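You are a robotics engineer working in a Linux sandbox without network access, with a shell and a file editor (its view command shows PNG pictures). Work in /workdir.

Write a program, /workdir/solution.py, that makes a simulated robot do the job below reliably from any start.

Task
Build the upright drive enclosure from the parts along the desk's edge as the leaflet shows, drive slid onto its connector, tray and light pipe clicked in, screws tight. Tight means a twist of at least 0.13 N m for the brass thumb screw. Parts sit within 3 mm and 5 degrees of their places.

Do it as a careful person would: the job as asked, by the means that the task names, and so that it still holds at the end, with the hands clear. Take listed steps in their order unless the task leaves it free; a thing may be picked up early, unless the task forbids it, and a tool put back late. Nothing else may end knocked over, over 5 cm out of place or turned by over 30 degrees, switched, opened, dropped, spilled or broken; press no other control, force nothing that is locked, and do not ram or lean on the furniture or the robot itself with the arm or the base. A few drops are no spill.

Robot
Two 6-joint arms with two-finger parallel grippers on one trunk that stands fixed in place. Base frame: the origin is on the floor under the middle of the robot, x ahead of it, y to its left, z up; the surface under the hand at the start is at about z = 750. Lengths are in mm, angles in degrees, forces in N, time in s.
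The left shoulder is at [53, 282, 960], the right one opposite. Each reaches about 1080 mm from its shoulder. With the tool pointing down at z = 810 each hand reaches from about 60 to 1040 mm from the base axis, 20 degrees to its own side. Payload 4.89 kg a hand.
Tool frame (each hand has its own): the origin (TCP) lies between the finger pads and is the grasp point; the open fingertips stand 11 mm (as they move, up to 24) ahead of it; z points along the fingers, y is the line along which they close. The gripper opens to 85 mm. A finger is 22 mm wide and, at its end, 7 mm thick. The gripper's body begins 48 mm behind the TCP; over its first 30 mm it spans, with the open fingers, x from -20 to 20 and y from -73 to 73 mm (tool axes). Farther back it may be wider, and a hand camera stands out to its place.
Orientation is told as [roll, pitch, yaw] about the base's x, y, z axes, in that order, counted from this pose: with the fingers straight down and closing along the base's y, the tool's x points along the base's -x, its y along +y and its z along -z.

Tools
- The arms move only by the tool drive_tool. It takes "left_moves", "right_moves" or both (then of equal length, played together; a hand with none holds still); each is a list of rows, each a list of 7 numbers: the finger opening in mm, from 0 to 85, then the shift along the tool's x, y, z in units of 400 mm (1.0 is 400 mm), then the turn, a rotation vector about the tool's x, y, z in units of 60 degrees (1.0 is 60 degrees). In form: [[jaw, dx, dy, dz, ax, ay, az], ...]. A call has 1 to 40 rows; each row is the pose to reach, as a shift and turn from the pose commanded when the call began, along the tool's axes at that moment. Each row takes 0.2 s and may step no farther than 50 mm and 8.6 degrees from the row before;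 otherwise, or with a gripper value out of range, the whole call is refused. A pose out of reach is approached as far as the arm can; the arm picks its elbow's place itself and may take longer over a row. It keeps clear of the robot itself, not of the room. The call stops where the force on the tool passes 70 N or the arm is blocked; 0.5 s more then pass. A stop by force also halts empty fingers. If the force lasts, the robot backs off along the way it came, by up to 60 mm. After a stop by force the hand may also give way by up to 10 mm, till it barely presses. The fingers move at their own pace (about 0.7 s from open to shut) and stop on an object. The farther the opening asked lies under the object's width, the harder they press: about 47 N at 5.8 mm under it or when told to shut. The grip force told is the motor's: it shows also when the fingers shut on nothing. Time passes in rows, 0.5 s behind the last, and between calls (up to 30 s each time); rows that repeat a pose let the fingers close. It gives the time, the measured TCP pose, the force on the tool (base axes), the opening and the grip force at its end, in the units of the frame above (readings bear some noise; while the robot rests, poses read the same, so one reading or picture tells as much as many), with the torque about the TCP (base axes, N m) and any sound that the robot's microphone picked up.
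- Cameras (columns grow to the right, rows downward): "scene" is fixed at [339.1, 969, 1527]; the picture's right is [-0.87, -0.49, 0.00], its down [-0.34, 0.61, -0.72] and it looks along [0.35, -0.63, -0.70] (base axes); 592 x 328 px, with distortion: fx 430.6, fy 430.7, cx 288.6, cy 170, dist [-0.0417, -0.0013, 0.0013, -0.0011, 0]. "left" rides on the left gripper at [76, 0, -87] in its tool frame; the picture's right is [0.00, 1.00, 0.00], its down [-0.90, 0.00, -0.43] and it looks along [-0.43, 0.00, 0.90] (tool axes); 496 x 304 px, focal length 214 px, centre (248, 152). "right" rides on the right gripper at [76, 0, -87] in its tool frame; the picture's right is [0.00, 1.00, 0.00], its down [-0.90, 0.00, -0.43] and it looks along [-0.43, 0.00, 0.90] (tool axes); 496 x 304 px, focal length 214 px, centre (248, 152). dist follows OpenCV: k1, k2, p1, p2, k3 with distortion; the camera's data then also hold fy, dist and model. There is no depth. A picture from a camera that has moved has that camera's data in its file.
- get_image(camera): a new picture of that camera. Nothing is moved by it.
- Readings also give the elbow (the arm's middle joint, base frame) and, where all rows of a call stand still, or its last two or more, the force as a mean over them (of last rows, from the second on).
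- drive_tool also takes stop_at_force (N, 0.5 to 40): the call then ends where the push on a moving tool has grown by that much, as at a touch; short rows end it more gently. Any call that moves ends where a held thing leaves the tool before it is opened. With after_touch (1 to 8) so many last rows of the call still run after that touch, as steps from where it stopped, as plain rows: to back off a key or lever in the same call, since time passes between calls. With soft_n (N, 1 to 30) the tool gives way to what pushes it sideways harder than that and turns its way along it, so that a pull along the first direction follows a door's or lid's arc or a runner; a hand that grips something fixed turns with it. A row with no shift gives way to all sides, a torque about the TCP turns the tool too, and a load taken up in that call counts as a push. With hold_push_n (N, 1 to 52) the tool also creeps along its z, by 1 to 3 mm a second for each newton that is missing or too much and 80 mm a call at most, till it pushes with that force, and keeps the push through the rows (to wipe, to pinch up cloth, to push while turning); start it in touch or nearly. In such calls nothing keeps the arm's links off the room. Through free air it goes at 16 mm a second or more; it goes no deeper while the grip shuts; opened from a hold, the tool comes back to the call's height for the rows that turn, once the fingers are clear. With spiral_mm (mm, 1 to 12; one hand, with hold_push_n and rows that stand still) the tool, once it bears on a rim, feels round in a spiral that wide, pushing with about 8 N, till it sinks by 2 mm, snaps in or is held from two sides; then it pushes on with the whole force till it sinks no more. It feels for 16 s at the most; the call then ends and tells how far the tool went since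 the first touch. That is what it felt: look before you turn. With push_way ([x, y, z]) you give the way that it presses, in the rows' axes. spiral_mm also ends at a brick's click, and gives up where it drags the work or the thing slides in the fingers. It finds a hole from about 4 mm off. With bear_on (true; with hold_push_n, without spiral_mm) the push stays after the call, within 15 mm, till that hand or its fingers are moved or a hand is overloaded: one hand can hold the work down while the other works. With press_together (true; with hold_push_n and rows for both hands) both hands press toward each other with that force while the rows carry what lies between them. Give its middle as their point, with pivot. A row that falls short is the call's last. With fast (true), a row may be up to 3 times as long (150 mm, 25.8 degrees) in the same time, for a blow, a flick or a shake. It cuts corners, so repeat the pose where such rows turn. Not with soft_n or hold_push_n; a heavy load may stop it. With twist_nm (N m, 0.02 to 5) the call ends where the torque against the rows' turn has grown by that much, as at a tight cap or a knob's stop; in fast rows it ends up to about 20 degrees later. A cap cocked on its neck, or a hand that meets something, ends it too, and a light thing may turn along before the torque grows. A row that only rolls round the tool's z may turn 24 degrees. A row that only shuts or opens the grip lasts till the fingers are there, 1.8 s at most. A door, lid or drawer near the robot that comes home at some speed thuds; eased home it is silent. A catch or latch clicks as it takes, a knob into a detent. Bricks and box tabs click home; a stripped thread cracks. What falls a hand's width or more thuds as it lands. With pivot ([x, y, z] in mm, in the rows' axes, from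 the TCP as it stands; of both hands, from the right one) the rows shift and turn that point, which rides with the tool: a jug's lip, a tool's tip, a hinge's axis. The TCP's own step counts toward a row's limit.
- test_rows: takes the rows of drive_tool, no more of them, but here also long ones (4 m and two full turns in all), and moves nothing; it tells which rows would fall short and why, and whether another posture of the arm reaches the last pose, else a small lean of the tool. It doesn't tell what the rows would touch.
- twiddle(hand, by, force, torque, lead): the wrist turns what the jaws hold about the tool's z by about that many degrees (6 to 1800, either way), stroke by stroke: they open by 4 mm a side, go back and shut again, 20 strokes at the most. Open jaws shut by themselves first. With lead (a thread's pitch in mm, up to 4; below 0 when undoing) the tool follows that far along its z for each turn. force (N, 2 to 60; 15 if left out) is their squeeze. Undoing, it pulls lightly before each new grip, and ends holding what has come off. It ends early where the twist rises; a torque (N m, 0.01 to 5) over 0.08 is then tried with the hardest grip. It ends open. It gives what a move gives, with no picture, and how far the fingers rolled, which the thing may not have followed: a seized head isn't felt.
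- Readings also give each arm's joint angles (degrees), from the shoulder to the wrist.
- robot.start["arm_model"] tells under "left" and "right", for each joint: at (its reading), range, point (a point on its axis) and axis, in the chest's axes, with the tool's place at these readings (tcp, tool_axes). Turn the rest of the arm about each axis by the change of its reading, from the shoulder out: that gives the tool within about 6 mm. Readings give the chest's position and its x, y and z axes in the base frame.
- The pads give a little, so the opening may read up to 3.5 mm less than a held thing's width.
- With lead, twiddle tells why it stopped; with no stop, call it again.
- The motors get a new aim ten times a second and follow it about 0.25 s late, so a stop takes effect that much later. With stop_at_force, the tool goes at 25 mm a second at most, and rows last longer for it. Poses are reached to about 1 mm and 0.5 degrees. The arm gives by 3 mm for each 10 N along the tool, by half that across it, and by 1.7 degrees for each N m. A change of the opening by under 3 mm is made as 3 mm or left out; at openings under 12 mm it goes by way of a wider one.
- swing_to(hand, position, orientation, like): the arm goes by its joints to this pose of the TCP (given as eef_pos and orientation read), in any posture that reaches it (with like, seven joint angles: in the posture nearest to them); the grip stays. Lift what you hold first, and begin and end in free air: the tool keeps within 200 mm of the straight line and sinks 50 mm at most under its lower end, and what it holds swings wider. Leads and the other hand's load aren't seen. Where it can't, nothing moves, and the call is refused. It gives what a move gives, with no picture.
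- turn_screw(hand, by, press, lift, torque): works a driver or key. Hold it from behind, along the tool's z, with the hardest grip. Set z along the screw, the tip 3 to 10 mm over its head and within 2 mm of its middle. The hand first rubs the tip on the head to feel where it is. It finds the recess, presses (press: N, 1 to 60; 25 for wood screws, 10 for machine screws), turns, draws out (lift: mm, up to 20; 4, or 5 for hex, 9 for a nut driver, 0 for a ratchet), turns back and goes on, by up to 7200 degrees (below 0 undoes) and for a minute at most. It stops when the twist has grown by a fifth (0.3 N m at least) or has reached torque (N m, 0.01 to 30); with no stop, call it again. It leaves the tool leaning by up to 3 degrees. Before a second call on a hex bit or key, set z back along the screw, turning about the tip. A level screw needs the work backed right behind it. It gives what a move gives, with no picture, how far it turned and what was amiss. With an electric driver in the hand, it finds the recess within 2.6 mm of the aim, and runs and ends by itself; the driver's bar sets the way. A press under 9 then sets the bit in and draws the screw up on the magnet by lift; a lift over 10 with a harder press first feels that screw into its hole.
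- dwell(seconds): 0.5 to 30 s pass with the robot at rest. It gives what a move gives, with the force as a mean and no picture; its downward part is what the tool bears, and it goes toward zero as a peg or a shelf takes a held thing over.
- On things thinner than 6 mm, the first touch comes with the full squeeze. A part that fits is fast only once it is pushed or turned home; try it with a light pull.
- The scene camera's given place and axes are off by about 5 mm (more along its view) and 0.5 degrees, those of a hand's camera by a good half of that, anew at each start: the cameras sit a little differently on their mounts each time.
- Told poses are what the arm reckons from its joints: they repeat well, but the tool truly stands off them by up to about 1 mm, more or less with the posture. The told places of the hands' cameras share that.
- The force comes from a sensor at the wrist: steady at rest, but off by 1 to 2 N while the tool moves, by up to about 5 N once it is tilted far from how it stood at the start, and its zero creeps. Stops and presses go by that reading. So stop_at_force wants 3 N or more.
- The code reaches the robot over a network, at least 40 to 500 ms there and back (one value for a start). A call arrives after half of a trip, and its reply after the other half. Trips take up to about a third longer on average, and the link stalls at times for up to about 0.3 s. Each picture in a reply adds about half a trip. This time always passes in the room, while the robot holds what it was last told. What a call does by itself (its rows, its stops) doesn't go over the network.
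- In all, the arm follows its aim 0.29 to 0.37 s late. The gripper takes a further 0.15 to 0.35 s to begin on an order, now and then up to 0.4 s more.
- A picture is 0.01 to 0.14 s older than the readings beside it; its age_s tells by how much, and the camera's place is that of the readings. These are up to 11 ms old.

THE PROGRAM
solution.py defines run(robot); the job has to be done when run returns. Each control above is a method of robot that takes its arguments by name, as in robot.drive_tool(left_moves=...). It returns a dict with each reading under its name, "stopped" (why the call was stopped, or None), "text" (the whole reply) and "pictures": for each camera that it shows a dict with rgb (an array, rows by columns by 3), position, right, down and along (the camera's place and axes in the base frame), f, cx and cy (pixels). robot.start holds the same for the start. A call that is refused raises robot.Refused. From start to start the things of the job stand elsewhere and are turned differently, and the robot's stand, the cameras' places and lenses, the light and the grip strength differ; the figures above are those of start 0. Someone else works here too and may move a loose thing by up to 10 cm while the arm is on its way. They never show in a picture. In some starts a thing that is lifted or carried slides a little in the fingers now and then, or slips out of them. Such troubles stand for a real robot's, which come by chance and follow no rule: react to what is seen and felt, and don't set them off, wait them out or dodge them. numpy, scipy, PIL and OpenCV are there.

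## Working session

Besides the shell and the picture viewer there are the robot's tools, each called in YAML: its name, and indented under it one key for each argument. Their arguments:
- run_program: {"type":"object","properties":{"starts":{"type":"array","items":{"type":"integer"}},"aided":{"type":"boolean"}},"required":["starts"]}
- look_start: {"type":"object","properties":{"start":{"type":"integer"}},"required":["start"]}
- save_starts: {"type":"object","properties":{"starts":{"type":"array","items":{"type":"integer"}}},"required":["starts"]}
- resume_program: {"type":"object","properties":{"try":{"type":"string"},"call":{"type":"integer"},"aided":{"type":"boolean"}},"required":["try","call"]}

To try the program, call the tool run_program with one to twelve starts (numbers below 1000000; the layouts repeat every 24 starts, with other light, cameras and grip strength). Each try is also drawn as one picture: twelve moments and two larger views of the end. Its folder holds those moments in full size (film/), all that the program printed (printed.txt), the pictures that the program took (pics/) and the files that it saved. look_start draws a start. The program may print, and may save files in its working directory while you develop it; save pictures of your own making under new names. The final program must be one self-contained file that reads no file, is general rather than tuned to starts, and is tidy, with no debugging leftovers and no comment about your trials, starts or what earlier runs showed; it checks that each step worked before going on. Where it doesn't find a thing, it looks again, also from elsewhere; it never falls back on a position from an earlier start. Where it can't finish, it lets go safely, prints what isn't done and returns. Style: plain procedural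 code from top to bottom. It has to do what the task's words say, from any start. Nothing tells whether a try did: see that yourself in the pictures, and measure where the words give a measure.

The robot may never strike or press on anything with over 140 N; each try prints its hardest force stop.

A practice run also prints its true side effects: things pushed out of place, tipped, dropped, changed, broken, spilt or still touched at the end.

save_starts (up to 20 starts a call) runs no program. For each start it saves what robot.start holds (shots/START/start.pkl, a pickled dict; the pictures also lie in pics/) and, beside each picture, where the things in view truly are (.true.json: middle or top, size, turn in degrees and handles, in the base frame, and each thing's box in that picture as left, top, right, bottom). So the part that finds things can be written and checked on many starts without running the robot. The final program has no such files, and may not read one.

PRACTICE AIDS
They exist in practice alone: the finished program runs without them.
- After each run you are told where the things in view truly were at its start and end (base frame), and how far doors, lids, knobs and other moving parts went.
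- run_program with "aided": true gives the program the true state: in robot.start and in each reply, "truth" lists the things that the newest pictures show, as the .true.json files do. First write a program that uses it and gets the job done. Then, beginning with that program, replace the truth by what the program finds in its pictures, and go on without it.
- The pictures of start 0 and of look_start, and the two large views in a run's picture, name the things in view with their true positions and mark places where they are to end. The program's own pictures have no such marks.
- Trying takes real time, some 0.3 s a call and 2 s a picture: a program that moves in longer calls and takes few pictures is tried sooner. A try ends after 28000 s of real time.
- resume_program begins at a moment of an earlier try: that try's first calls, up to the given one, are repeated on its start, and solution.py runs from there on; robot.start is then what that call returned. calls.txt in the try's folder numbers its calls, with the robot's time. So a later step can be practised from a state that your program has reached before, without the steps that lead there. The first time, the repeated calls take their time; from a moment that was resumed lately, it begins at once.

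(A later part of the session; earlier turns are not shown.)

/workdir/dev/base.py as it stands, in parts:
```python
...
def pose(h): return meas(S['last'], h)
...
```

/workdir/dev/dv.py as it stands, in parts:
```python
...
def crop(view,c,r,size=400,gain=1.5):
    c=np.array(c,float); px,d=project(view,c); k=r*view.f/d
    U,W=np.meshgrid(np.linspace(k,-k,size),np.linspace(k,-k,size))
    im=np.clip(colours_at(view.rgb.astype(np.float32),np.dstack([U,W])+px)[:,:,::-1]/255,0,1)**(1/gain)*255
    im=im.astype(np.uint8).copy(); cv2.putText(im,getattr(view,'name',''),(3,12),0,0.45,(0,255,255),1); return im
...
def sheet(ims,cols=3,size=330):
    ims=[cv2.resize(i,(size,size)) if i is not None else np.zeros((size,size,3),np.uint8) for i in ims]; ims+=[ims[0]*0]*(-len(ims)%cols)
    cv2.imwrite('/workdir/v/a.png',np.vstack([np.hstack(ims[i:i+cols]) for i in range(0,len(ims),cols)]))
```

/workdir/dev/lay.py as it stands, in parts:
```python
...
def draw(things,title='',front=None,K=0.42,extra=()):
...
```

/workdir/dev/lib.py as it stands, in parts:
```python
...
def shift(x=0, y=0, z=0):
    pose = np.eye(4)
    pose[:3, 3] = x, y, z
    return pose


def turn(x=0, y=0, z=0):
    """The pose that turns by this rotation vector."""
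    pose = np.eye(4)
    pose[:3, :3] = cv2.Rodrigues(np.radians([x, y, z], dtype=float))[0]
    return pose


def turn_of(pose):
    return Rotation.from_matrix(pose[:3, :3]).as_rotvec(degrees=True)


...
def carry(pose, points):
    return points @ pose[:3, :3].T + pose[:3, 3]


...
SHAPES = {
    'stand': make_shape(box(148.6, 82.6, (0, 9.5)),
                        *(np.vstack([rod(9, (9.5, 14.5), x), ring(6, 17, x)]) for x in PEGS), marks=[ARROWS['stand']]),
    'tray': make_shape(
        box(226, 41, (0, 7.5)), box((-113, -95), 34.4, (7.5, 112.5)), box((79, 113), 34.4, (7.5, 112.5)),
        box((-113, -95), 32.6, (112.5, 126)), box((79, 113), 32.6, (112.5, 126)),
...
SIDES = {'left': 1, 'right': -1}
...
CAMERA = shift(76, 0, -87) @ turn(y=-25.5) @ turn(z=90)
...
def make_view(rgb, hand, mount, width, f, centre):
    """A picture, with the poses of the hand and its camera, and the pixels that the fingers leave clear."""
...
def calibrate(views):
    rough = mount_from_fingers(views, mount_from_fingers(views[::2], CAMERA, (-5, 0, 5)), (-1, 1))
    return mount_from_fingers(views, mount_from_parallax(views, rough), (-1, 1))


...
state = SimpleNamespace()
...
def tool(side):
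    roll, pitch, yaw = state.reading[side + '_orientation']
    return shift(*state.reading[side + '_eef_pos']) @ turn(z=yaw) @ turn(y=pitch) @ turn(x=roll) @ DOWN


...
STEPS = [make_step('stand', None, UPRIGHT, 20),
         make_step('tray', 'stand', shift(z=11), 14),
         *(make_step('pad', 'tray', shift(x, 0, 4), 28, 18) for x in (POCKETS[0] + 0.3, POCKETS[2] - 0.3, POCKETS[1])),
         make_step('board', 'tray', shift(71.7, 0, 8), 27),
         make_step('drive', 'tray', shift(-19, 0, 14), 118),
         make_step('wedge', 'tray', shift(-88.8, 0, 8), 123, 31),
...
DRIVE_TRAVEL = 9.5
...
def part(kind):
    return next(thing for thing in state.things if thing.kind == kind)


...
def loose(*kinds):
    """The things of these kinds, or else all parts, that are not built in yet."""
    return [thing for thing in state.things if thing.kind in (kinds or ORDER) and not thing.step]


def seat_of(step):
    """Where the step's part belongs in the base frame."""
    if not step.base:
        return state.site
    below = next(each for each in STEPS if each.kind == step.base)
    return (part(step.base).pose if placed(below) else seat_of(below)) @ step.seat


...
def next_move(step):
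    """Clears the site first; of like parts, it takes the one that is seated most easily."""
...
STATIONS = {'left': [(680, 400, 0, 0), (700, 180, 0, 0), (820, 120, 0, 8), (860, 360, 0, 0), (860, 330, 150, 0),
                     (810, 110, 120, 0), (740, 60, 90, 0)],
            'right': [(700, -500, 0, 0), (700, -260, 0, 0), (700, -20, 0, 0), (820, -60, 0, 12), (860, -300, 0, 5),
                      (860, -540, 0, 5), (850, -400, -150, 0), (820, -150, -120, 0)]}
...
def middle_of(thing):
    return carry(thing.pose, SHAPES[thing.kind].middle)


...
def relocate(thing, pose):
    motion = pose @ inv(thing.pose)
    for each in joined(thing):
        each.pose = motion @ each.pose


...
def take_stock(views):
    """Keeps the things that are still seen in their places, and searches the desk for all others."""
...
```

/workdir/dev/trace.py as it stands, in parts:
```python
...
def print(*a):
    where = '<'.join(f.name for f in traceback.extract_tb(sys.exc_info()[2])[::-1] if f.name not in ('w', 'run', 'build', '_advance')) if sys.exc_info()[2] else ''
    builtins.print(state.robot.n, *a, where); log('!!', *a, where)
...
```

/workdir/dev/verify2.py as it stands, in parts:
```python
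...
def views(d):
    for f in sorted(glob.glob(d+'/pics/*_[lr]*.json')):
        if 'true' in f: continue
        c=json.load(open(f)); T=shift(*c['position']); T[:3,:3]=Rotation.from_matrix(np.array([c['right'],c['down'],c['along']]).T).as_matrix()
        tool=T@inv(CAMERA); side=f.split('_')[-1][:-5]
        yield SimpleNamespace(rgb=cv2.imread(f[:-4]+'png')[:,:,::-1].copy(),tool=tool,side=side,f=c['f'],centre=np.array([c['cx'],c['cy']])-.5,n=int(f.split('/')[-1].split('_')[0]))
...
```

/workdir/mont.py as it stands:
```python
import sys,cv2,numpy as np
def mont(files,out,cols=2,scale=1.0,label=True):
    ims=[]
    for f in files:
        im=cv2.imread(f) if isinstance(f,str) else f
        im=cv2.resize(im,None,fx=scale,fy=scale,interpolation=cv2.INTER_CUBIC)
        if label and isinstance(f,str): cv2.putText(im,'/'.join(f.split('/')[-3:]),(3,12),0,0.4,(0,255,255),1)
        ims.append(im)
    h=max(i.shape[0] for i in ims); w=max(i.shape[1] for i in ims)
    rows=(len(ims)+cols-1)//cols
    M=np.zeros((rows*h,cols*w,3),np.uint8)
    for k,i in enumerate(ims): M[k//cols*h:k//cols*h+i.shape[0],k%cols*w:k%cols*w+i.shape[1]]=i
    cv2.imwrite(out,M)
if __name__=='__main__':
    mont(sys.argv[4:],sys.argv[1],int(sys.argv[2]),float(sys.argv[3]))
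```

```bash
cd /workdir; ls runs/049_start127/pics | grep png | tr '\n' ' '; sed -n 560,720p runs/049_start127/calls.txt | awk '{printf "%s:%s:%s ",$1,$2,$4}'
```

```text
000_left.png 000_right.png 000_scene.png 004_left.png 007_left.png 009_left.png 012_left.png 015_left.png 017_left.png 020_left.png 026_right.png 028_right.png 031_right.png 033_right.png 036_right.png 038_right.png 041_right.png 043_right.png 046_right.png 050_right.png 055_right.png 073_left.png 075_left.png 077_left.png 080_left.png 082_left.png 085_left.png 087_left.png 092_right.png 095_right.png 097_right.png 099_right.png 101_right.png 104_right.png 106_right.png 108_right.png 115_left.png 118_left.png 122_left.png 125_left.png 129_left.png 141_left.png 148_left.png 151_left.png 157_right.png 159_right.png 163_right.png 165_right.png 169_right.png 180_right.png 198_left.png 200_left.png 203_left.png 205_left.png 208_left.png 220_left.png 243_left.png 246_left.png 264_left.png 266_left.png 270_left.png 273_left.png 276_left.png 290_left.png 312_left.png 316_left.png 337_right.png 339_right.png 343_right.png 356_right.png 366_left.png 368_left.png 371_left.png 375_left.png 379_left.png 386_left.png 409_left.png 412_left.png 438_left.png 441_left.png 460_left.png 463_left.png 465_left.png 467_left.png 471_left.png 480_left.png 494_left.png 496_left.png 499_left.png 502_left.png 505_left.png 507_left.png 510_left.png 522_left.png 531_left.png 533_left.png 537_left.png 551_right.png 587_right.png 590_right.png 593_right.png 595_right.png 598_right.png 608_right.png 622_right.png 625_right.png 629_left.png 631_left.png 633_left.png 635_left.png 637_left.png 639_left.png 642_left.png 646_right.png 648_right.png 650_right.png 652_right.png 654_right.png 656_right.png 658_right.png 660_right.png 662_right.png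 665_right.png 667_right.png 670_right.png 673_right.png 675_right.png 680_left.png 682_left.png 684_left.png 686_left.png 688_left.png 690_left.png 692_left.png 696_right.png 698_right.png 700_right.png 702_right.png 704_right.png 706_right.png 708_right.png 710_right.png 715_left.png 717_left.png 719_left.png 721_left.png 723_left.png 725_left.png 730_right.png 734_right.png 738_left.png 740_left.png 742_left.png 744_left.png 746_left.png 748_left.png 750_left.png 754_right.png 756_right.png 758_right.png 760_right.png 762_right.png 765_right.png 767_right.png 769_right.png 774_left.png 776_left.png 778_left.png 780_left.png 785_right.png 789_right.png 793_left.png 795_left.png 797_left.png 799_left.png 801_left.png 803_left.png 805_left.png 809_right.png 811_right.png 813_right.png 815_right.png 817_right.png 819_right.png 821_right.png 824_right.png 828_left.png 830_left.png 832_left.png 834_left.png 836_left.png 838_left.png 844_right.png 847_right.png 851_left.png 853_left.png 855_left.png 857_left.png 859_left.png 861_left.png 863_left.png 867_right.png 869_right.png 871_right.png 873_right.png 875_right.png 877_right.png 879_right.png 882_right.png 887_left.png 889_left.png 891_left.png 893_left.png 898_right.png 901_right.png 906_left.png 908_left.png 910_left.png 912_left.png 914_left.png 916_left.png 918_left.png 922_right.png 924_right.png 926_right.png 928_right.png 930_right.png 932_right.png 934_right.png 936_right.png 939_right.png 942_right.png 948_left.png 950_left.png 952_left.png 954_left.png 959_right.png 962_right.png 560:1559.0:drive_tool 561:1559.9:drive_tool 562:1568.0:drive_tool 563:1569.9:drive_tool 564:1571.8:drive_tool 565:1572.9:drive_tool 566:1581.6:drive_tool 567:1582.5:drive_tool 568:1582.5:get_image 569:1591.3:drive_tool 570:1595.2:drive_tool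 571:1595.3:get_image 572:1634.0:drive_tool 573:1638.5:drive_tool 574:1643.8:drive_tool 575:1643.9:get_image 576:1647.7:drive_tool 577:1647.7:get_image 578:1651.3:drive_tool 579:1651.3:get_image 580:1654.9:drive_tool 581:1655.0:get_image 582:1661.1:drive_tool 583:1661.2:get_image 584:1664.3:drive_tool 585:1664.4:get_image 586:1667.3:drive_tool 587:1667.4:get_image 588:1679.1:drive_tool 589:1680.8:drive_tool 590:1686.5:drive_tool 591:1686.6:get_image 592:1690.3:drive_tool 593:1690.4:get_image 594:1694.5:drive_tool 595:1694.6:get_image 596:1697.2:drive_tool 597:1697.2:get_image 598:1700.6:drive_tool 599:1700.7:get_image 600:1704.0:drive_tool 601:1704.1:get_image 602:1710.6:drive_tool 603:1710.7:get_image 604:1714.0:drive_tool 605:1714.1:get_image 606:1748.6:drive_tool 607:1748.7:get_image 608:1755.5:drive_tool 609:1755.6:get_image 610:1793.9:drive_tool 611:1794.0:get_image 612:1802.8:drive_tool 613:1806.7:drive_tool 614:1806.7:get_image 615:1822.8:drive_tool 616:1824.5:drive_tool 617:1824.5:get_image 618:1831.5:drive_tool 619:1831.6:get_image 620:1853.0:drive_tool 621:1855.2:drive_tool 622:1860.5:drive_tool 623:1860.6:get_image 624:1864.6:drive_tool 625:1864.7:get_image 626:1868.2:drive_tool 627:1868.3:get_image 628:1871.8:drive_tool 629:1871.9:get_image 630:1878.1:drive_tool 631:1878.1:get_image 632:1881.3:drive_tool 633:1881.3:get_image 634:1884.3:drive_tool 635:1884.4:get_image 636:1896.2:drive_tool 637:1898.4:drive_tool 638:1903.7:drive_tool 639:1903.8:get_image 640:1907.6:drive_tool 641:1907.7:get_image 642:1912.0:drive_tool 643:1912.2:get_image 644:1914.7:drive_tool 645:1914.8:get_image 646:1918.2:drive_tool 647:1918.2:get_image 648:1921.6:drive_tool 649:1921.6:get_image 650:1928.2:drive_tool 651:1928.3:get_image 652:1931.8:drive_tool 653:1931.8:get_image 654:1970.7:drive_tool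 655:1973.6:drive_tool 656:1978.7:drive_tool 657:1978.8:get_image 658:1984.9:drive_tool 659:1985.0:get_image 660:2019.9:drive_tool 661:2020.0:get_image 662:2025.2:drive_tool 663:2025.3:get_image 664:2033.6:drive_tool 665:2033.7:get_image 666:2038.1:drive_tool 667:2038.2:get_image 668:2048.2:drive_tool 669:2051.9:drive_tool 670:2060.7:drive_tool 671:2063.9:drive_tool 672:2064.0:get_image 673:2072.8:drive_tool 674:2076.7:drive_tool 675:2076.8:get_image 676:2115.5:drive_tool 677:2120.0:drive_tool 678:2125.3:drive_tool 679:2125.4:get_image 680:2129.1:drive_tool 681:2129.2:get_image 682:2132.8:drive_tool 683:2132.8:get_image 684:2136.4:drive_tool 685:2136.5:get_image 686:2142.6:drive_tool 687:2142.7:get_image 688:2145.9:drive_tool 689:2146.0:get_image 690:2149.0:drive_tool 691:2149.0:get_image 692:2161.1:drive_tool 693:2163.2:drive_tool 694:2168.8:drive_tool 695:2168.8:get_image 696:2172.6:drive_tool 697:2172.7:get_image 698:2176.8:drive_tool 699:2176.9:get_image 700:2179.4:drive_tool 701:2179.5:get_image 702:2182.9:drive_tool 703:2182.9:get_image 704:2186.3:drive_tool 705:2186.4:get_image 706:2192.9:drive_tool 707:2193.0:get_image 708:2196.3:drive_tool 709:2196.4:get_image 710:2235.1:drive_tool 711:2238.2:drive_tool 712:2247.0:drive_tool 713:2249.5:drive_tool 714:2249.6:get_image 715:2258.4:drive_tool 716:2258.4:get_image 717:2264.8:drive_tool 718:2264.9:get_image 719:2271.1:drive_tool 720:2271.2:get_image 
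```

View /workdir/runs/049_start127/film.png

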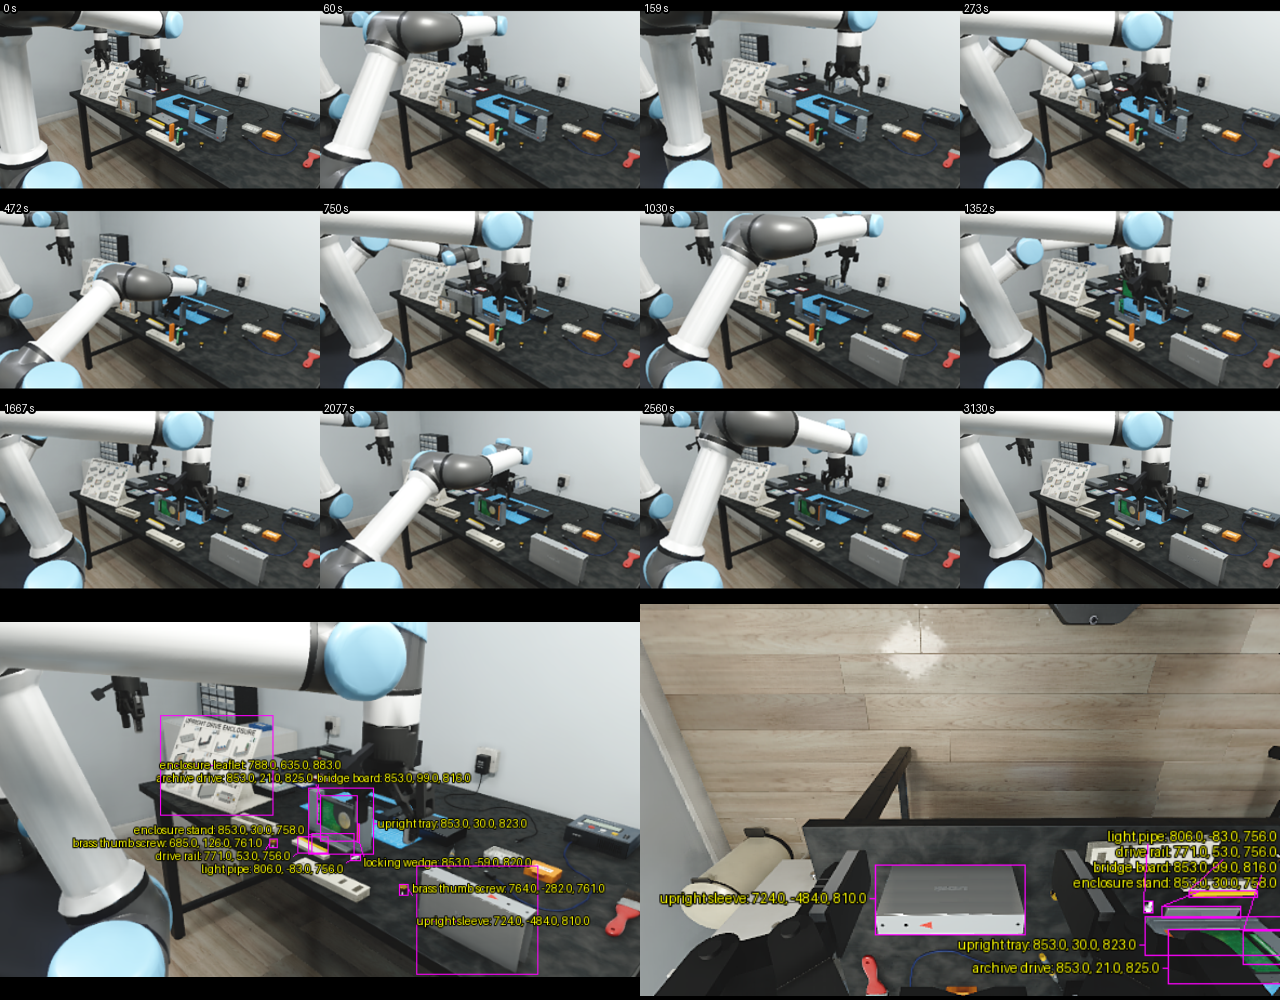

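```bash
cd /workdir && cat > dev/b_tmp.py <<'E'
from verify2 import *
ims=[]
for v in sorted(views(f'runs/049_start127'),key=lambda v:v.n):
    if v.n in (7,9,480,494,496,499,502,505,507,510,522,531,533,537,551,587,590,593,595,598,608,622,625,667,670,673,675,730,734):
        w=SimpleNamespace(rgb=v.rgb,pose=v.tool@CAMERA,f=v.f,centre=v.centre,name=f'{v.side[0]}{v.n}')
        print(v.n,v.side,v.tool[:3,3],end=' | ')
        if v.n in (9,531,533,587,590,593,595,598,622,625,667,670,673,675,730,734): ims.append(crop(w,(771,53,756),90,size=400,gain=1.3))
sheet(ims,4,380)
E
dev/py dev/b_tmp.py; sed -n 520,560p runs/049_start127/calls.txt | awk '{printf "%s:%s:%s ",$1,$2,$4}'
```

```text
7 left [ 700.29  177.92 1059.  ] | 9 left [ 819.6   118.82 1059.43] | 480 left [852.76  78.69 904.05] | 494 left [837.92 100.73 920.53] | 496 left [823.86 105.32 913.65] | 499 left [786.52  41.29 901.45] | 502 left [852.58   6.62 831.55] | 505 left [726.33 272.01 913.95] | 507 left [726.02 272.88 912.97] | 510 left [728.06 253.89 890.51] | 522 left [852.83  10.46 992.15] | 531 left [839.79  14.47 930.77] | 533 left [838.48  14.98 930.64] | 537 left [851.9  127.22 932.31] | 551 right [853.56 -39.81 905.96] | 587 right [786.45 -86.92 898.29] | 590 right [855.2  -55.06 976.93] | 593 right [ 661.82 -174.21  914.64] | 595 right [ 660.96 -174.74  915.38] | 598 right [ 676.43 -185.63  913.89] | 608 right [ 855.17  -64.18 1014.47] | 622 right [831.12 -69.34 968.87] | 625 right [855.05 -58.91 931.72] | 667 right [830.93 -68.97 967.84] | 670 right [853.51 -59.02 931.29] | 673 right [ 937.91 -271.21 1060.31] | 675 right [ 938.45 -271.32 1060.67] | 730 right [830.41 -69.62 968.04] | 734 right [853.63 -58.47 932.1 ] | 520:1449.7:drive_tool 521:1452.4:drive_tool 522:1455.1:drive_tool 523:1457.8:drive_tool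 524:1460.1:drive_tool 525:1462.4:drive_tool 526:1464.7:drive_tool 527:1466.6:drive_tool 528:1468.9:drive_tool 529:1470.8:drive_tool 530:1472.6:drive_tool 531:1481.3:drive_tool 532:1483.6:drive_tool 533:1485.1:drive_tool 534:1492.2:drive_tool 535:1492.2:get_image 536:1500.2:drive_tool 537:1500.3:get_image 538:1513.0:drive_tool 539:1518.8:drive_tool 540:1518.9:get_image 541:1525.9:drive_tool 542:1526.0:get_image 543:1528.4:drive_tool 544:1532.1:drive_tool 545:1532.2:get_image 546:1533.6:drive_tool 547:1534.4:drive_tool 548:1535.3:drive_tool 549:1536.2:drive_tool 550:1538.5:drive_tool 551:1540.6:drive_tool 552:1542.7:drive_tool 553:1552.2:drive_tool 554:1554.0:drive_tool 555:1554.1:get_image 556:1555.5:drive_tool 557:1556.4:drive_tool 558:1557.3:drive_tool 559:1558.1:drive_tool 560:1559.0:drive_tool 
```

View /workdir/v/a.png

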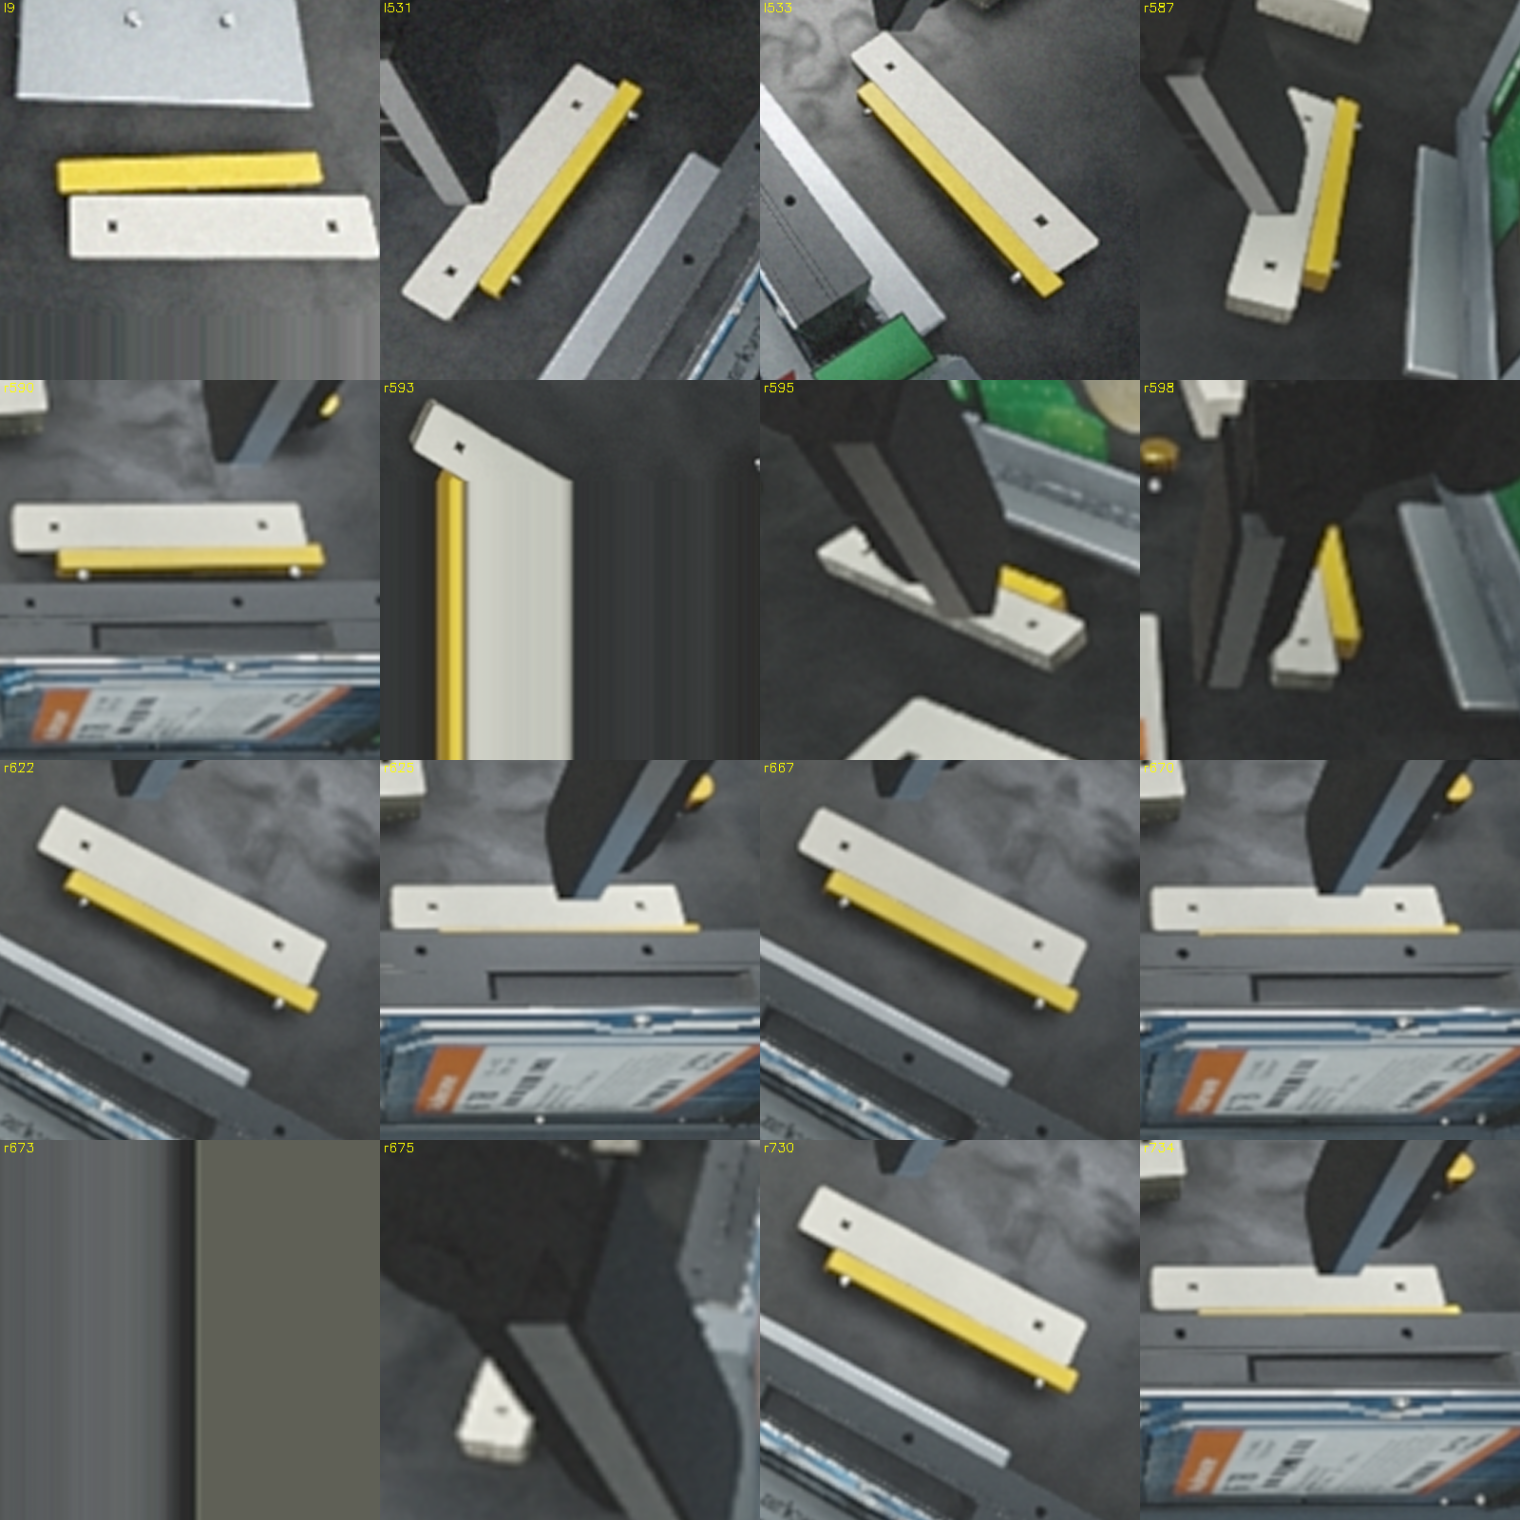

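```bash
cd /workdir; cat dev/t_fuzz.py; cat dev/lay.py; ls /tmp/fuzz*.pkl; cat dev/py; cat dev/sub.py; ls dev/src
```

```text
"""planner fuzz: from recorded marks, with random drops / displacements. usage: t_fuzz.py first last [v]"""
import sys; ARGS=sys.argv[1:]; sys.argv=sys.argv[:1]
from t_sim import *
import t_sim
VERB=len(ARGS)>2
MARKS=sorted(f for r in('045','046') for f in glob.glob(f'runs/{r}_*/mark_*.pkl'))
W=SimpleNamespace()
def real(t): return t.pose if getattr(t,'real',None) is None else t.real
def world(*but): return [(SHAPES[t.kind],real(t)) for t in state.things if not t.hand and not any(t is b for b in but)]
def landing(t):
    rng=W.rng; k=t.kind; sh=SHAPES[k]; c=middle_of(t); h=lowest([body(t)])-DESK; others=world(t)
    R=[r for r in rests_of(k) if r[1]>.35]
    if k in('sleeve','tray','stand','drive') and rng.random()<.7 or h<40 and rng.random()<.4: rest=turn(z=rng.normal()*5)@turn(*turn_of(t.pose)); yaw=0
    else:
        if k in('wedge','board','rail','drive'): R=[r for r in R if np.ptp(carry(r[0],sh.corners)[:,2])<45]
        if k=='sleeve': R=R[1:3]
        rest=R[rng.integers(len(R))][0]; yaw=rng.uniform(0,360)
    for i in range(400):
        xy=c[:2]+rng.normal(size=2)*(np.clip(.3*h,8,45)+i/4)
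        if not(state.front+8<xy[0]<state.front+380): continue
        floor=DESK
        for u in state.things:
            if u.kind in('rail holder','parts holder','stand') and u is not t and not u.hand:
                q=carry(inv(real(u)),np.r_[xy,DESK]); s0=SHAPES[u.kind].solids[0]
                if (abs(q[:2])<s0.max(0)[:2]-3).all(): floor=DESK+s0[:,2].max()+.3
        P=resting(k,rest,*xy,yaw,floor)
        if gap([(sh,P)],others)>0.1 and gap([(sh,shift(z=30)@P)],others)>0.1:
            if rng.random()<.3 and floor==DESK:
                d=turn(z=rng.uniform(0,360))[:2,0]
                for j in range(1,30):
                    if gap([(sh,shift(*d*j)@P)],others)<.1: P=shift(*d*(j-1))@P; break
            if carry(P,sh.middle)[0]>state.front+5: return P
    return t.origin
class Fuzzy(Fake):
    def drive_tool(s,left_moves=None,right_moves=None,**o):
        h='left' if left_moves else 'right'; rows=left_moves or right_moves; t=held(h); T0=s.T[h]
        names=[f.name for f in traceback.extract_stack()]
        if t and W.drops and 'hold_push_n' not in o and ('travel' in names or 'pick_up' in names) and s.w[h]>0:
            if W.left<len(rows):
                Fake.drive_tool(s,**{h+'_moves':rows[:W.left+1]}); t.pose=s.T[h]@t.in_hand; t.real=landing(t); s.w[h]=0
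                W.drops-=1; W.left=int(4+W.rng.gamma(2,8)); OUT.append(f'DROP {t.kind} {ps(t.real)}'); return s.reading('the held thing left the tool')
            W.left-=len(rows)
        if 'travel' in names:
            for r in rows[::2]:
                Q=T0@nudge(np.array(r[1:])*np.repeat((400,60),3)); O=on_desk()
                g=min(gap(arm_bodies(h,Q,s.w[h] if t else r[0]),O),gap([(SHAPES[t.kind],Q@t.in_hand)],O) if t else 9)
                if g<-1.5: OUT.append(f'HIT{g:.0f}@'+'>'.join(n for n in names[-6:-2])+str([(u.kind,[round(gap([b],[body(u)])) for b in arm_bodies(h,Q,s.w[h])],Q[:3,3].round(),T0[:3,3].round()) for u in state.things if not u.hand and gap(arm_bodies(h,Q,s.w[h])+([(SHAPES[t.kind],Q@t.in_hand)] if t else []),[body(u)])<-1])); break
        return Fake.drive_tool(s,left_moves,right_moves,**o)
def noisy(t):
    c=shift(*middle_of(t)); relocate(t,shift(*W.rng.normal(size=2)*.2)@c@turn(z=W.rng.normal()*.2)@inv(c)@t.pose)
def ftrack(t,views):
    t.doubted=t.missed=False
    if getattr(t,'real',None) is not None:
        if norm(carry(t.real,SHAPES[t.kind].middle)[:2]-middle_of(t)[:2])>120: raise miss(t,'is not where it was')
        t.pose,t.real=t.real,None
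    noisy(t)
def fstock(views):
    for t in state.things:
        if getattr(t,'real',None) is not None and not t.step: t.pose,t.real,t.doubted,t.side=t.real,None,True,'left' if t.real[1,3]>0 else 'right'
        t.missed=False
def fmis(t):
    if getattr(t,'real',None) is not None: raise unseat(t,'is not in its seat')
    return fmisfit(t)
lib.track=ftrack; lib.take_stock=fstock; lib.overview=lambda a:None; lib.misfit=fmis; lib.adopt=lambda *a:None
_adv=lib.advance
def fadv(step):
    if state.finished>=W.until: raise Stop
    return _adv(step)
lib.advance=fadv
def fprint(m):
    OUT.append('!!'+m[9:]+'<'+'<'.join(f.name for f in traceback.extract_tb(sys.exc_info()[2])[:1:-1] if f.name not in('fadv','advance','<genexpr>','build','fnm'))[:50])
def rest_of_job():
    steps=list(STEPS[state.finished:]); state.spare=6
    for _ in range(40):
        if not steps: return True
        try: t,h=lib.next_move(steps[0])
        except Setback as e: OUT.append('LATER '+str(e)); return False
        P=seat_of(steps[0]) if h.spot is None else h.spot
        if t.step: relocate(t,P); state.site=part('stand').pose
        else: t.pose=P
        if h.spot is None: t.step=steps.pop(0); state.finished+=1
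    OUT.append('LATER loops'); return False
def trial(seed):
    rng=W.rng=np.random.default_rng(seed); OUT.clear()
    while True:
        f=MARKS[rng.integers(len(MARKS))]; run_,n=f.split('/')[1],f.split('_')[-2]; mark(run_,n)
        if not state.setbacks and not placed(STEPS[state.finished]) and not any(t.hand for t in state.things): break
    r=state.robot=Fuzzy(); r.T={h:tool(h) for h in SIDES}; r.w={h:opening(h) for h in SIDES}; state.reading=r.reading(); W.until=state.finished+1; first=state.finished
    for t in state.things: t.real=None
    W.drops=1+(rng.random()<.2); W.left=int(4+rng.gamma(2,8))
    if rng.random()<.25:
        W.drops=0; C=[t for t in state.things if not t.step and t.kind in ORDER and t.pose[2,3]<775 and lowest([body(t)])<752]; t=C[rng.integers(len(C))] if C else None
        for _ in range(200*bool(t)):
            c=shift(*middle_of(t)); P=shift(*turn(z=rng.uniform(0,360))[:2,0]*rng.uniform(30,100))@c@turn(z=rng.normal()*15)@inv(c)@t.pose
            if gap([(SHAPES[t.kind],P)],world(t))>3 and carry(P,SHAPES[t.kind].corners)[:,0].min()>state.front: t.pose=P; OUT.append(f'MOVED {t.kind} {ps(P)}'); break
    t0=time.time(); ok=False
    while state.setbacks.count(state.finished)<ATTEMPTS:
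        try:
            if state.setbacks: free_hands(); survey(); build()
            else:
                for _ in range(12):
                    if lib.advance(STEPS[state.finished]): state.finished+=1; break
                else: raise Setback('no nearer')
            raise Stop
        except (Setback,Refused) as e: fprint('Setback: '+str(e)); state.setbacks.append(state.finished)
        except Stop: ok=True; break
        if time.time()-t0>400: OUT.append('SLOW'); break
    if not ok: pickle.dump(([dict(vars(t),step=t.step and [x is t.step for x in STEPS].index(True)) for t in state.things],state.site),open(f'/tmp/fuzz{seed}.pkl','wb'))
    n0=len(OUT); ok=ok and rest_of_job()
    print(seed,'ok' if ok else 'FAIL',run_,n,ORDER[first],'%.0fs'%(time.time()-t0),len(state.setbacks),'|',*[o for i,o in enumerate(OUT) if not ok or VERB or i<n0 or '->' in o],flush=True)
if __name__=='__main__':
    for seed in range(int(ARGS[0]),int(ARGS[1])):
        try: trial(seed)
        except Exception: print(seed,'CRASH',traceback.format_exc()[-900:],flush=True)
from dv import *
def things_of(s):
    T=[SimpleNamespace(kind=k,pose=P.copy(),hand=None,seat=None) for k,P in poses(s)]
    t=[t for t in TRUTH[s] if t['name']=='enclosure leaflet'][0]
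    T.append(SimpleNamespace(kind='leaflet',pose=shift(*t['centre'][:2],750)@turn(z=t['yaw']),hand=None,seat=None)); return T
def draw(things,title='',front=None,K=0.42,extra=()):
    im=np.full((int(520*K),int(1500*K),3),40,np.uint8)
    px=lambda p:np.c_[(780-p[:,1])*K,(1060-p[:,0])*K].round().astype(np.int32)
    for x in range(600,1050,100): cv2.line(im,*map(tuple,px(np.array([[x,780],[x,-720]]))),(70,70,70),1)
    for y in range(-600,700,200): cv2.line(im,*map(tuple,px(np.array([[540,y],[1060,y]]))),(70,70,70) if y else (120,120,120),1)
    if front: cv2.line(im,*map(tuple,px(np.array([[front,780],[front,-720]]))),(0,0,255),1)
    for sh,P,k in sorted([(SHAPES[t.kind],t.pose,t.kind) for t in things],key=lambda b:carry(b[1],b[0].corners)[:,2].max()):
        for so in sh.solids:
            h=cv2.convexHull(px(carry(P,so))); cv2.fillConvexPoly(im,h,[int(c) for c in sh.colour[::-1]*(0.6 if 'holder' in k or k=='leaflet' else 1)]); cv2.polylines(im,[h],True,(0,0,0))
        if k in ARROWS: cv2.fillConvexPoly(im,px(carry(P,ARROWS[k])),(0,0,255))
    for sh,P in extra:
        for so in sh.solids: cv2.polylines(im,[cv2.convexHull(px(carry(P,so)))],True,(255,0,255))
    cv2.putText(im,title,(3,14),0,0.5,(0,255,255),1); return im
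def sheet(ims,out,cols=3):
    ims=ims+[ims[0]*0]*(-len(ims)%cols); cv2.imwrite(out,np.vstack([np.hstack([np.pad(i,((2,2),(2,2),(0,0))) for i in ims[r:r+cols]]) for r in range(0,len(ims),cols)]))
if __name__=='__main__':
    fr={s:desk_area(survey_views(s))[0][0] for s in range(24)}; pickle.dump(fr,open('dev/front.pkl','wb'))
    sheet([draw(things_of(s),str(s),fr[s]) for s in range(24)],'v/lay.png')
/tmp/fuzz62.pkl
/tmp/fuzz78.pkl
/tmp/fuzz80.pkl
/tmp/fuzz93.pkl
#!/bin/bash
cd /workdir; PYTHONDONTWRITEBYTECODE=1 PYTHONPATH=$PYTHONPATH:/workdir/dev exec python3 "$@"
def sub(p,*pairs):
    import glob
    p=p if p.startswith('/') else glob.glob('/workdir/dev/src/'+p+'*')[0]
    s=open(p).read()
    for a,b in zip(pairs[::2],pairs[1::2]):
        assert a in s,(p,a); s=s.replace(a,b)
    open(p,'w').write(s)
def between(f,a,b,new):
    import glob
    p=glob.glob(f'/workdir/dev/src/{f}*')[0]; s=open(p).read(); i=s.index(a); j=s.index(b,i) if b else len(s)
    open(p,'w').write(s[:i]+new+s[j:])
10_geometry.py
20_models.py
30_fit.py
35_calibrate.py
40_find.py
50_arm.py
60_plan.py
70_look.py
80_hands.py
```

```bash
cd /workdir && cat dev/t_sim.py; cat > dev/rebuild.py <<'E'
"""rebuilds the planner's state of 049_127 from its own survey pictures"""
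from verify2 import *
R=sorted(views('runs/049_start127'),key=lambda v:v.n)
def surv(a,b):
    V=[]
    for h in SIDES:
        S=[v for v in R if a<=v.n<=b and v.side==h][:len(STATIONS[h])]
        m=calibrate([make_view(v.rgb,v.tool,CAMERA,85,v.f,v.centre) for v in S]); V+=[make_view(v.rgb,v.tool,m,85,v.f,v.centre) for v in S]
    return V
vars(state).update(things=[],homes={},shunned=[],setbacks=[],mirages={k:[] for k in SHAPES},front=None,finished=0)
take_stock(surv(73,106))
print(state.front)
for t in state.things: print(t.kind,middle_of(t),turn_of(t.pose))
pickle.dump(([vars(t) for t in state.things],state.front,state.homes),open('/tmp/s127.pkl','wb'))
E
dev/py dev/rebuild.py
```

```text
"""kinematic dry run: perfect robot, perfect vision"""
from t_plan import *
import traceback
class Refused(Exception): pass
class Fake:
    Refused=Refused
    def __init__(s):
        s.T=dict(left=shift(702,252,987)@DOWN,right=shift(718,-355,1012)@DOWN); s.w=dict(left=85,right=85); s.calls=s.rows=s.pics=0; s.next_w=None
        s.start=s.reading(); s.start['pictures']={h:dict(f=214,cx=248,cy=152) for h in SIDES}
    def reading(s,stopped=None,text=''):
        r=dict(stopped=stopped,text=text)
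        for h in SIDES:
            r[h+'_eef_pos']=s.T[h][:3,3].tolist(); r[h+'_orientation']=Rotation.from_matrix((s.T[h]@DOWN)[:3,:3]).as_euler('xyz',degrees=True).tolist(); r[h+'_gripper_width']=s.w[h]; r[h+'_force']=[0,0,0]
        return r
    def drive_tool(s,left_moves=None,right_moves=None,**o):
        h='left' if left_moves else 'right'; rows=left_moves or right_moves; s.calls+=1; s.rows+=len(rows); T0=P=s.T[h]; stop=None
        for r in rows:
            Q=T0@nudge(np.array(r[1:])*np.repeat((400,60),3)); d=step_of(inv(P)@Q)
            if norm(d[:3])>50 or norm(d[3:])>(24 if norm(d[3:5])<.01 and norm(d[:3])<.01 else 8.6): raise Refused(f'step {d}')
            if joints(h,Q,-4) is None: print('   OUT OF REACH',h,Q[:3,3],joints(h,Q,-np.inf))
            elif abs(joints(h,Q,-4)-joints(h,P,-np.inf)).max()>25: print('   JUMP',h,joints(h,Q,-4),joints(h,P,-np.inf))
            P=Q
        s.T[h]=P; w=rows[-1][0]; s.w[h]=w if w else (s.w[h] if held(h) else s.next_w or 0)
        return s.reading('touch' if o.get('stop_at_force')==6 and len(rows)<40 else None,'heard: snap' if 'hold_push_n' in o else '')
    def twiddle(s,hand,**o): s.T[hand]=shift(z=-5)@s.T[hand]@turn(z=-100); s.w[hand]=29; return s.reading('rose to the torque')
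def flook(side): state.lens=dict(f=214,centre=np.array([247.5,151.5])); state.robot.pics+=1; return SimpleNamespace(hand=[])
def fover(a):
    for side,st in STATIONS.items():
        for x,y,yaw,lean in st: travel(side,shift(x-15*(a%2),y+25*SIDES[side]*(a%3),1060)@turn(z=yaw)@turn(y=-lean)@DOWN,85); flook(side)
_grasp=lib.grasp
def fgrasp(hold,*a):
    state.robot.next_w=hold.width; r=_grasp(hold,*a); state.robot.next_w=None; return r
def fsink(t,level,*a): move(t.hand,shift(z=level-t.pose[2,3])@tool(t.hand))
def fpins(t,pose,aside,depth): line_up(t,pose); move(t.hand,shift(z=-10)@tool(t.hand))
def ffeel(side,goal,stride=0):
    if held(side): goal=shift(z=9)@goal
    elif opening(side)<4: goal=shift(z=0)@goal
    move(side,goal); return True
lib.touch_down=lambda side:move(side,shift(z=-18)@tool(side)); lib.look=flook; lib.overview=fover; lib.track=lambda *a:None; lib.confirm=lambda *a:True; lib.look_past=lambda t:flook(t.hand); lib.grasp=fgrasp; lib.sink=fsink; lib.sink_pins=fpins; lib.feel=ffeel
lib.refined=lambda k,P,*a:(P,0.5+0.5*any(np.allclose(P,t.pose) for t in state.things))
def fmisfit(t): inspect(t.grip.side,part(t.step.base),subject=t); return np.zeros(6)
lib.misfit=fmisfit; _ins=lib.inspect; lib.inspect=lambda *a,**k:_ins(*a,**k)[:0]
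OUT=[]
_nm=lib.next_move
def fnm(step):
    t,h=_nm(step); OUT.append(f'{t.kind}:{h.side[0]}{h.cost:.0f}'+('' if h.spot is None else '->'+ps(h.spot))); return t,h
lib.next_move=fnm
_cs=lib.choose_site
def fcs(): _cs(); OUT.clear()
lib.choose_site=fcs
class Stop(Exception): pass
def fprint(m):
    print('  ',m)
    if 'Setback' in m: print('     ','>'.join(f.name for f in traceback.extract_tb(sys.exc_info()[2])[3:]),state.finished); pickle.dump(([dict(vars(t),step=t.step and [x is t.step for x in STEPS].index(True)) for t in state.things],state.site),open(f'/tmp/fail{s}.pkl','wb')); raise Stop
lib.print=fprint
for s in map(int,sys.argv[1:]):
    lib.take_stock=lambda v:setup(s); r=Fake(); t0=time.time()
    try: run(r)
    except Stop: pass
    print(s,'calls',r.calls,'pics',r.pics,'%.0fs'%(time.time()-t0),ps(state.site),*[o for o in OUT if '->' in o or int(o.split(':')[1][1:])>14],flush=True); OUT.clear()
618
sleeve [831.91 265.76 807.89] [  0.27  -0.04 -85.36]
leaflet [788.76 632.95 882.5 ] [  0.     0.   -80.09]
tray [ 894.95 -206.51  813.33] [ -0.05  -0.02 -93.36]
board [ 679.4  -214.08  802.03] [  2.26   1.85 -85.89]
rail [771.    52.22 754.99] [ 69.52 -68.91 -68.91]
wedge [ 675.48 -168.86  805.85] [-0.01 -0.   94.28]
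parts holder [ 671.83 -123.93  760.  ] [ 0.    0.   94.47]
stand [846.83  59.92 757.33] [ 0.25 -0.75 88.5 ]
drive [725.51 272.56 802.51] [ -0.02   0.05 -80.15]
drive holder [725.51 272.57 761.  ] [  0.     0.   -80.15]
rail holder [751.36  39.51 755.  ] [ 0.    0.   90.21]
screw [ 765.01 -282.81  761.26] [-0. -0. -0.]
screw [684.51 124.92 759.75] [0.   0.   0.03]
pad [896.24 247.64 752.58] [ 0.    0.   26.43]
pad [736.17 -85.49 754.99] [ 0. -0. 72.]
pad [ 799.51 -145.71  755.16] [ 0.   -0.01 65.46]
pipe [806.74 -83.39 757.53] [ 2.31 89.98 -2.31]
```

```bash
cd /workdir && cat > dev/t_stuck.py <<'E'
"""stuck states: loads one, and plays the planner forward. usage: t_stuck.py NAME..."""
import sys; ARGS=sys.argv[1:]; sys.argv=sys.argv[:1]
from dv import *
import lay
def ps(P): return '(%.0f,%.0f,%.0f)'%tuple(P[:3,3])
def load(name):
    vars(state).update(shunned=[],setbacks=[],mirages={k:[] for k in SHAPES},spare=6)
    if name=='127':
        T,state.front,state.homes=pickle.load(open('/tmp/s127.pkl','rb')); state.things=[SimpleNamespace(**t) for t in T]
        state.site=shift(853,30,750)@turn(z=90); part('sleeve').pose=shift(724,-484,750)@turn(z=-90); part('rail').pose=shift(z=1)@part('rail').pose
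        for st in STEPS[:8]:
            t=loose(st.kind)[0]; t.pose=seat_of(st)@shift(DRIVE_TRAVEL*(st.kind=='drive')); t.step=st
        state.finished=8
    else:
        T,state.site,*more=pickle.load(open(f'/tmp/fuzz{name}.pkl','rb')); state.things=[SimpleNamespace(**t) for t in T]
        for t in state.things: t.step=None if t.step is None else STEPS[t.step]; t.hand=None
        state.finished=sum(bool(t.step) for t in state.things); state.homes={t.kind:t.pose[:2,3] for t in state.things}
        state.front=more[0] if more else min(carry(t.pose,SHAPES[t.kind].corners)[:,0].min() for t in state.things)-12
def play(limit=30):
    steps=list(STEPS[state.finished:]); out=[]
    for _ in range(limit):
        if not steps: return True,out
        t0=time.time()
        try: t,h=lib.next_move(steps[0])
        except Setback as e: return False,out+[str(e)]
        P=seat_of(steps[0]) if h.spot is None else h.spot
        out.append(f'{t.kind}'+('' if h.spot is None else ('~' if not h.width else '')+'->'+ps(P))+('[%.0fs]'%(time.time()-t0))*(time.time()-t0>8))
        if t.step: relocate(t,P); state.site=part('stand').pose
        else: t.pose=P
        if h.spot is None: t.step=steps.pop(0); state.finished+=1
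    return False,out
if __name__=='__main__':
    ims=[]
    for n in ARGS:
        load(n); ims.append(lay.draw(state.things,n,state.front,K=0.9)[:,200:1100]); ok,out=play(); print(n,ok,*out,flush=True)
    lay.sheet(ims,'v/a.png',2)
E
dev/py dev/t_stuck.py 127 62 78 80 93
```

```text
127 True rail->(818,-173,756)[13s] rail->(831,-188,812) rail sleeve screw screw pipe->(680,54,756) pipe
62 False the pad offers no hold
78 False the board offers no hold
80 False drive~->(901,318,763) drive~->(905,335,763) drive~->(905,317,763) drive~->(905,335,763) drive~->(905,317,763) drive~->(905,335,763) drive~->(905,317,763) drive~->(905,335,763) drive~->(905,317,763) drive~->(905,335,763) drive~->(905,317,763) drive~->(905,335,763) drive~->(905,317,763) drive~->(905,335,763) drive~->(905,317,763) drive~->(905,335,763) drive~->(905,317,763) drive~->(905,335,763) drive~->(905,317,763) drive~->(905,335,763) drive~->(905,317,763) drive~->(905,335,763) drive~->(905,317,763) drive~->(905,335,763) drive~->(905,317,763) drive~->(905,335,763) drive~->(905,317,763) drive~->(905,335,763) drive~->(905,317,763) drive~->(905,335,763)
93 False the tray offers no hold
```

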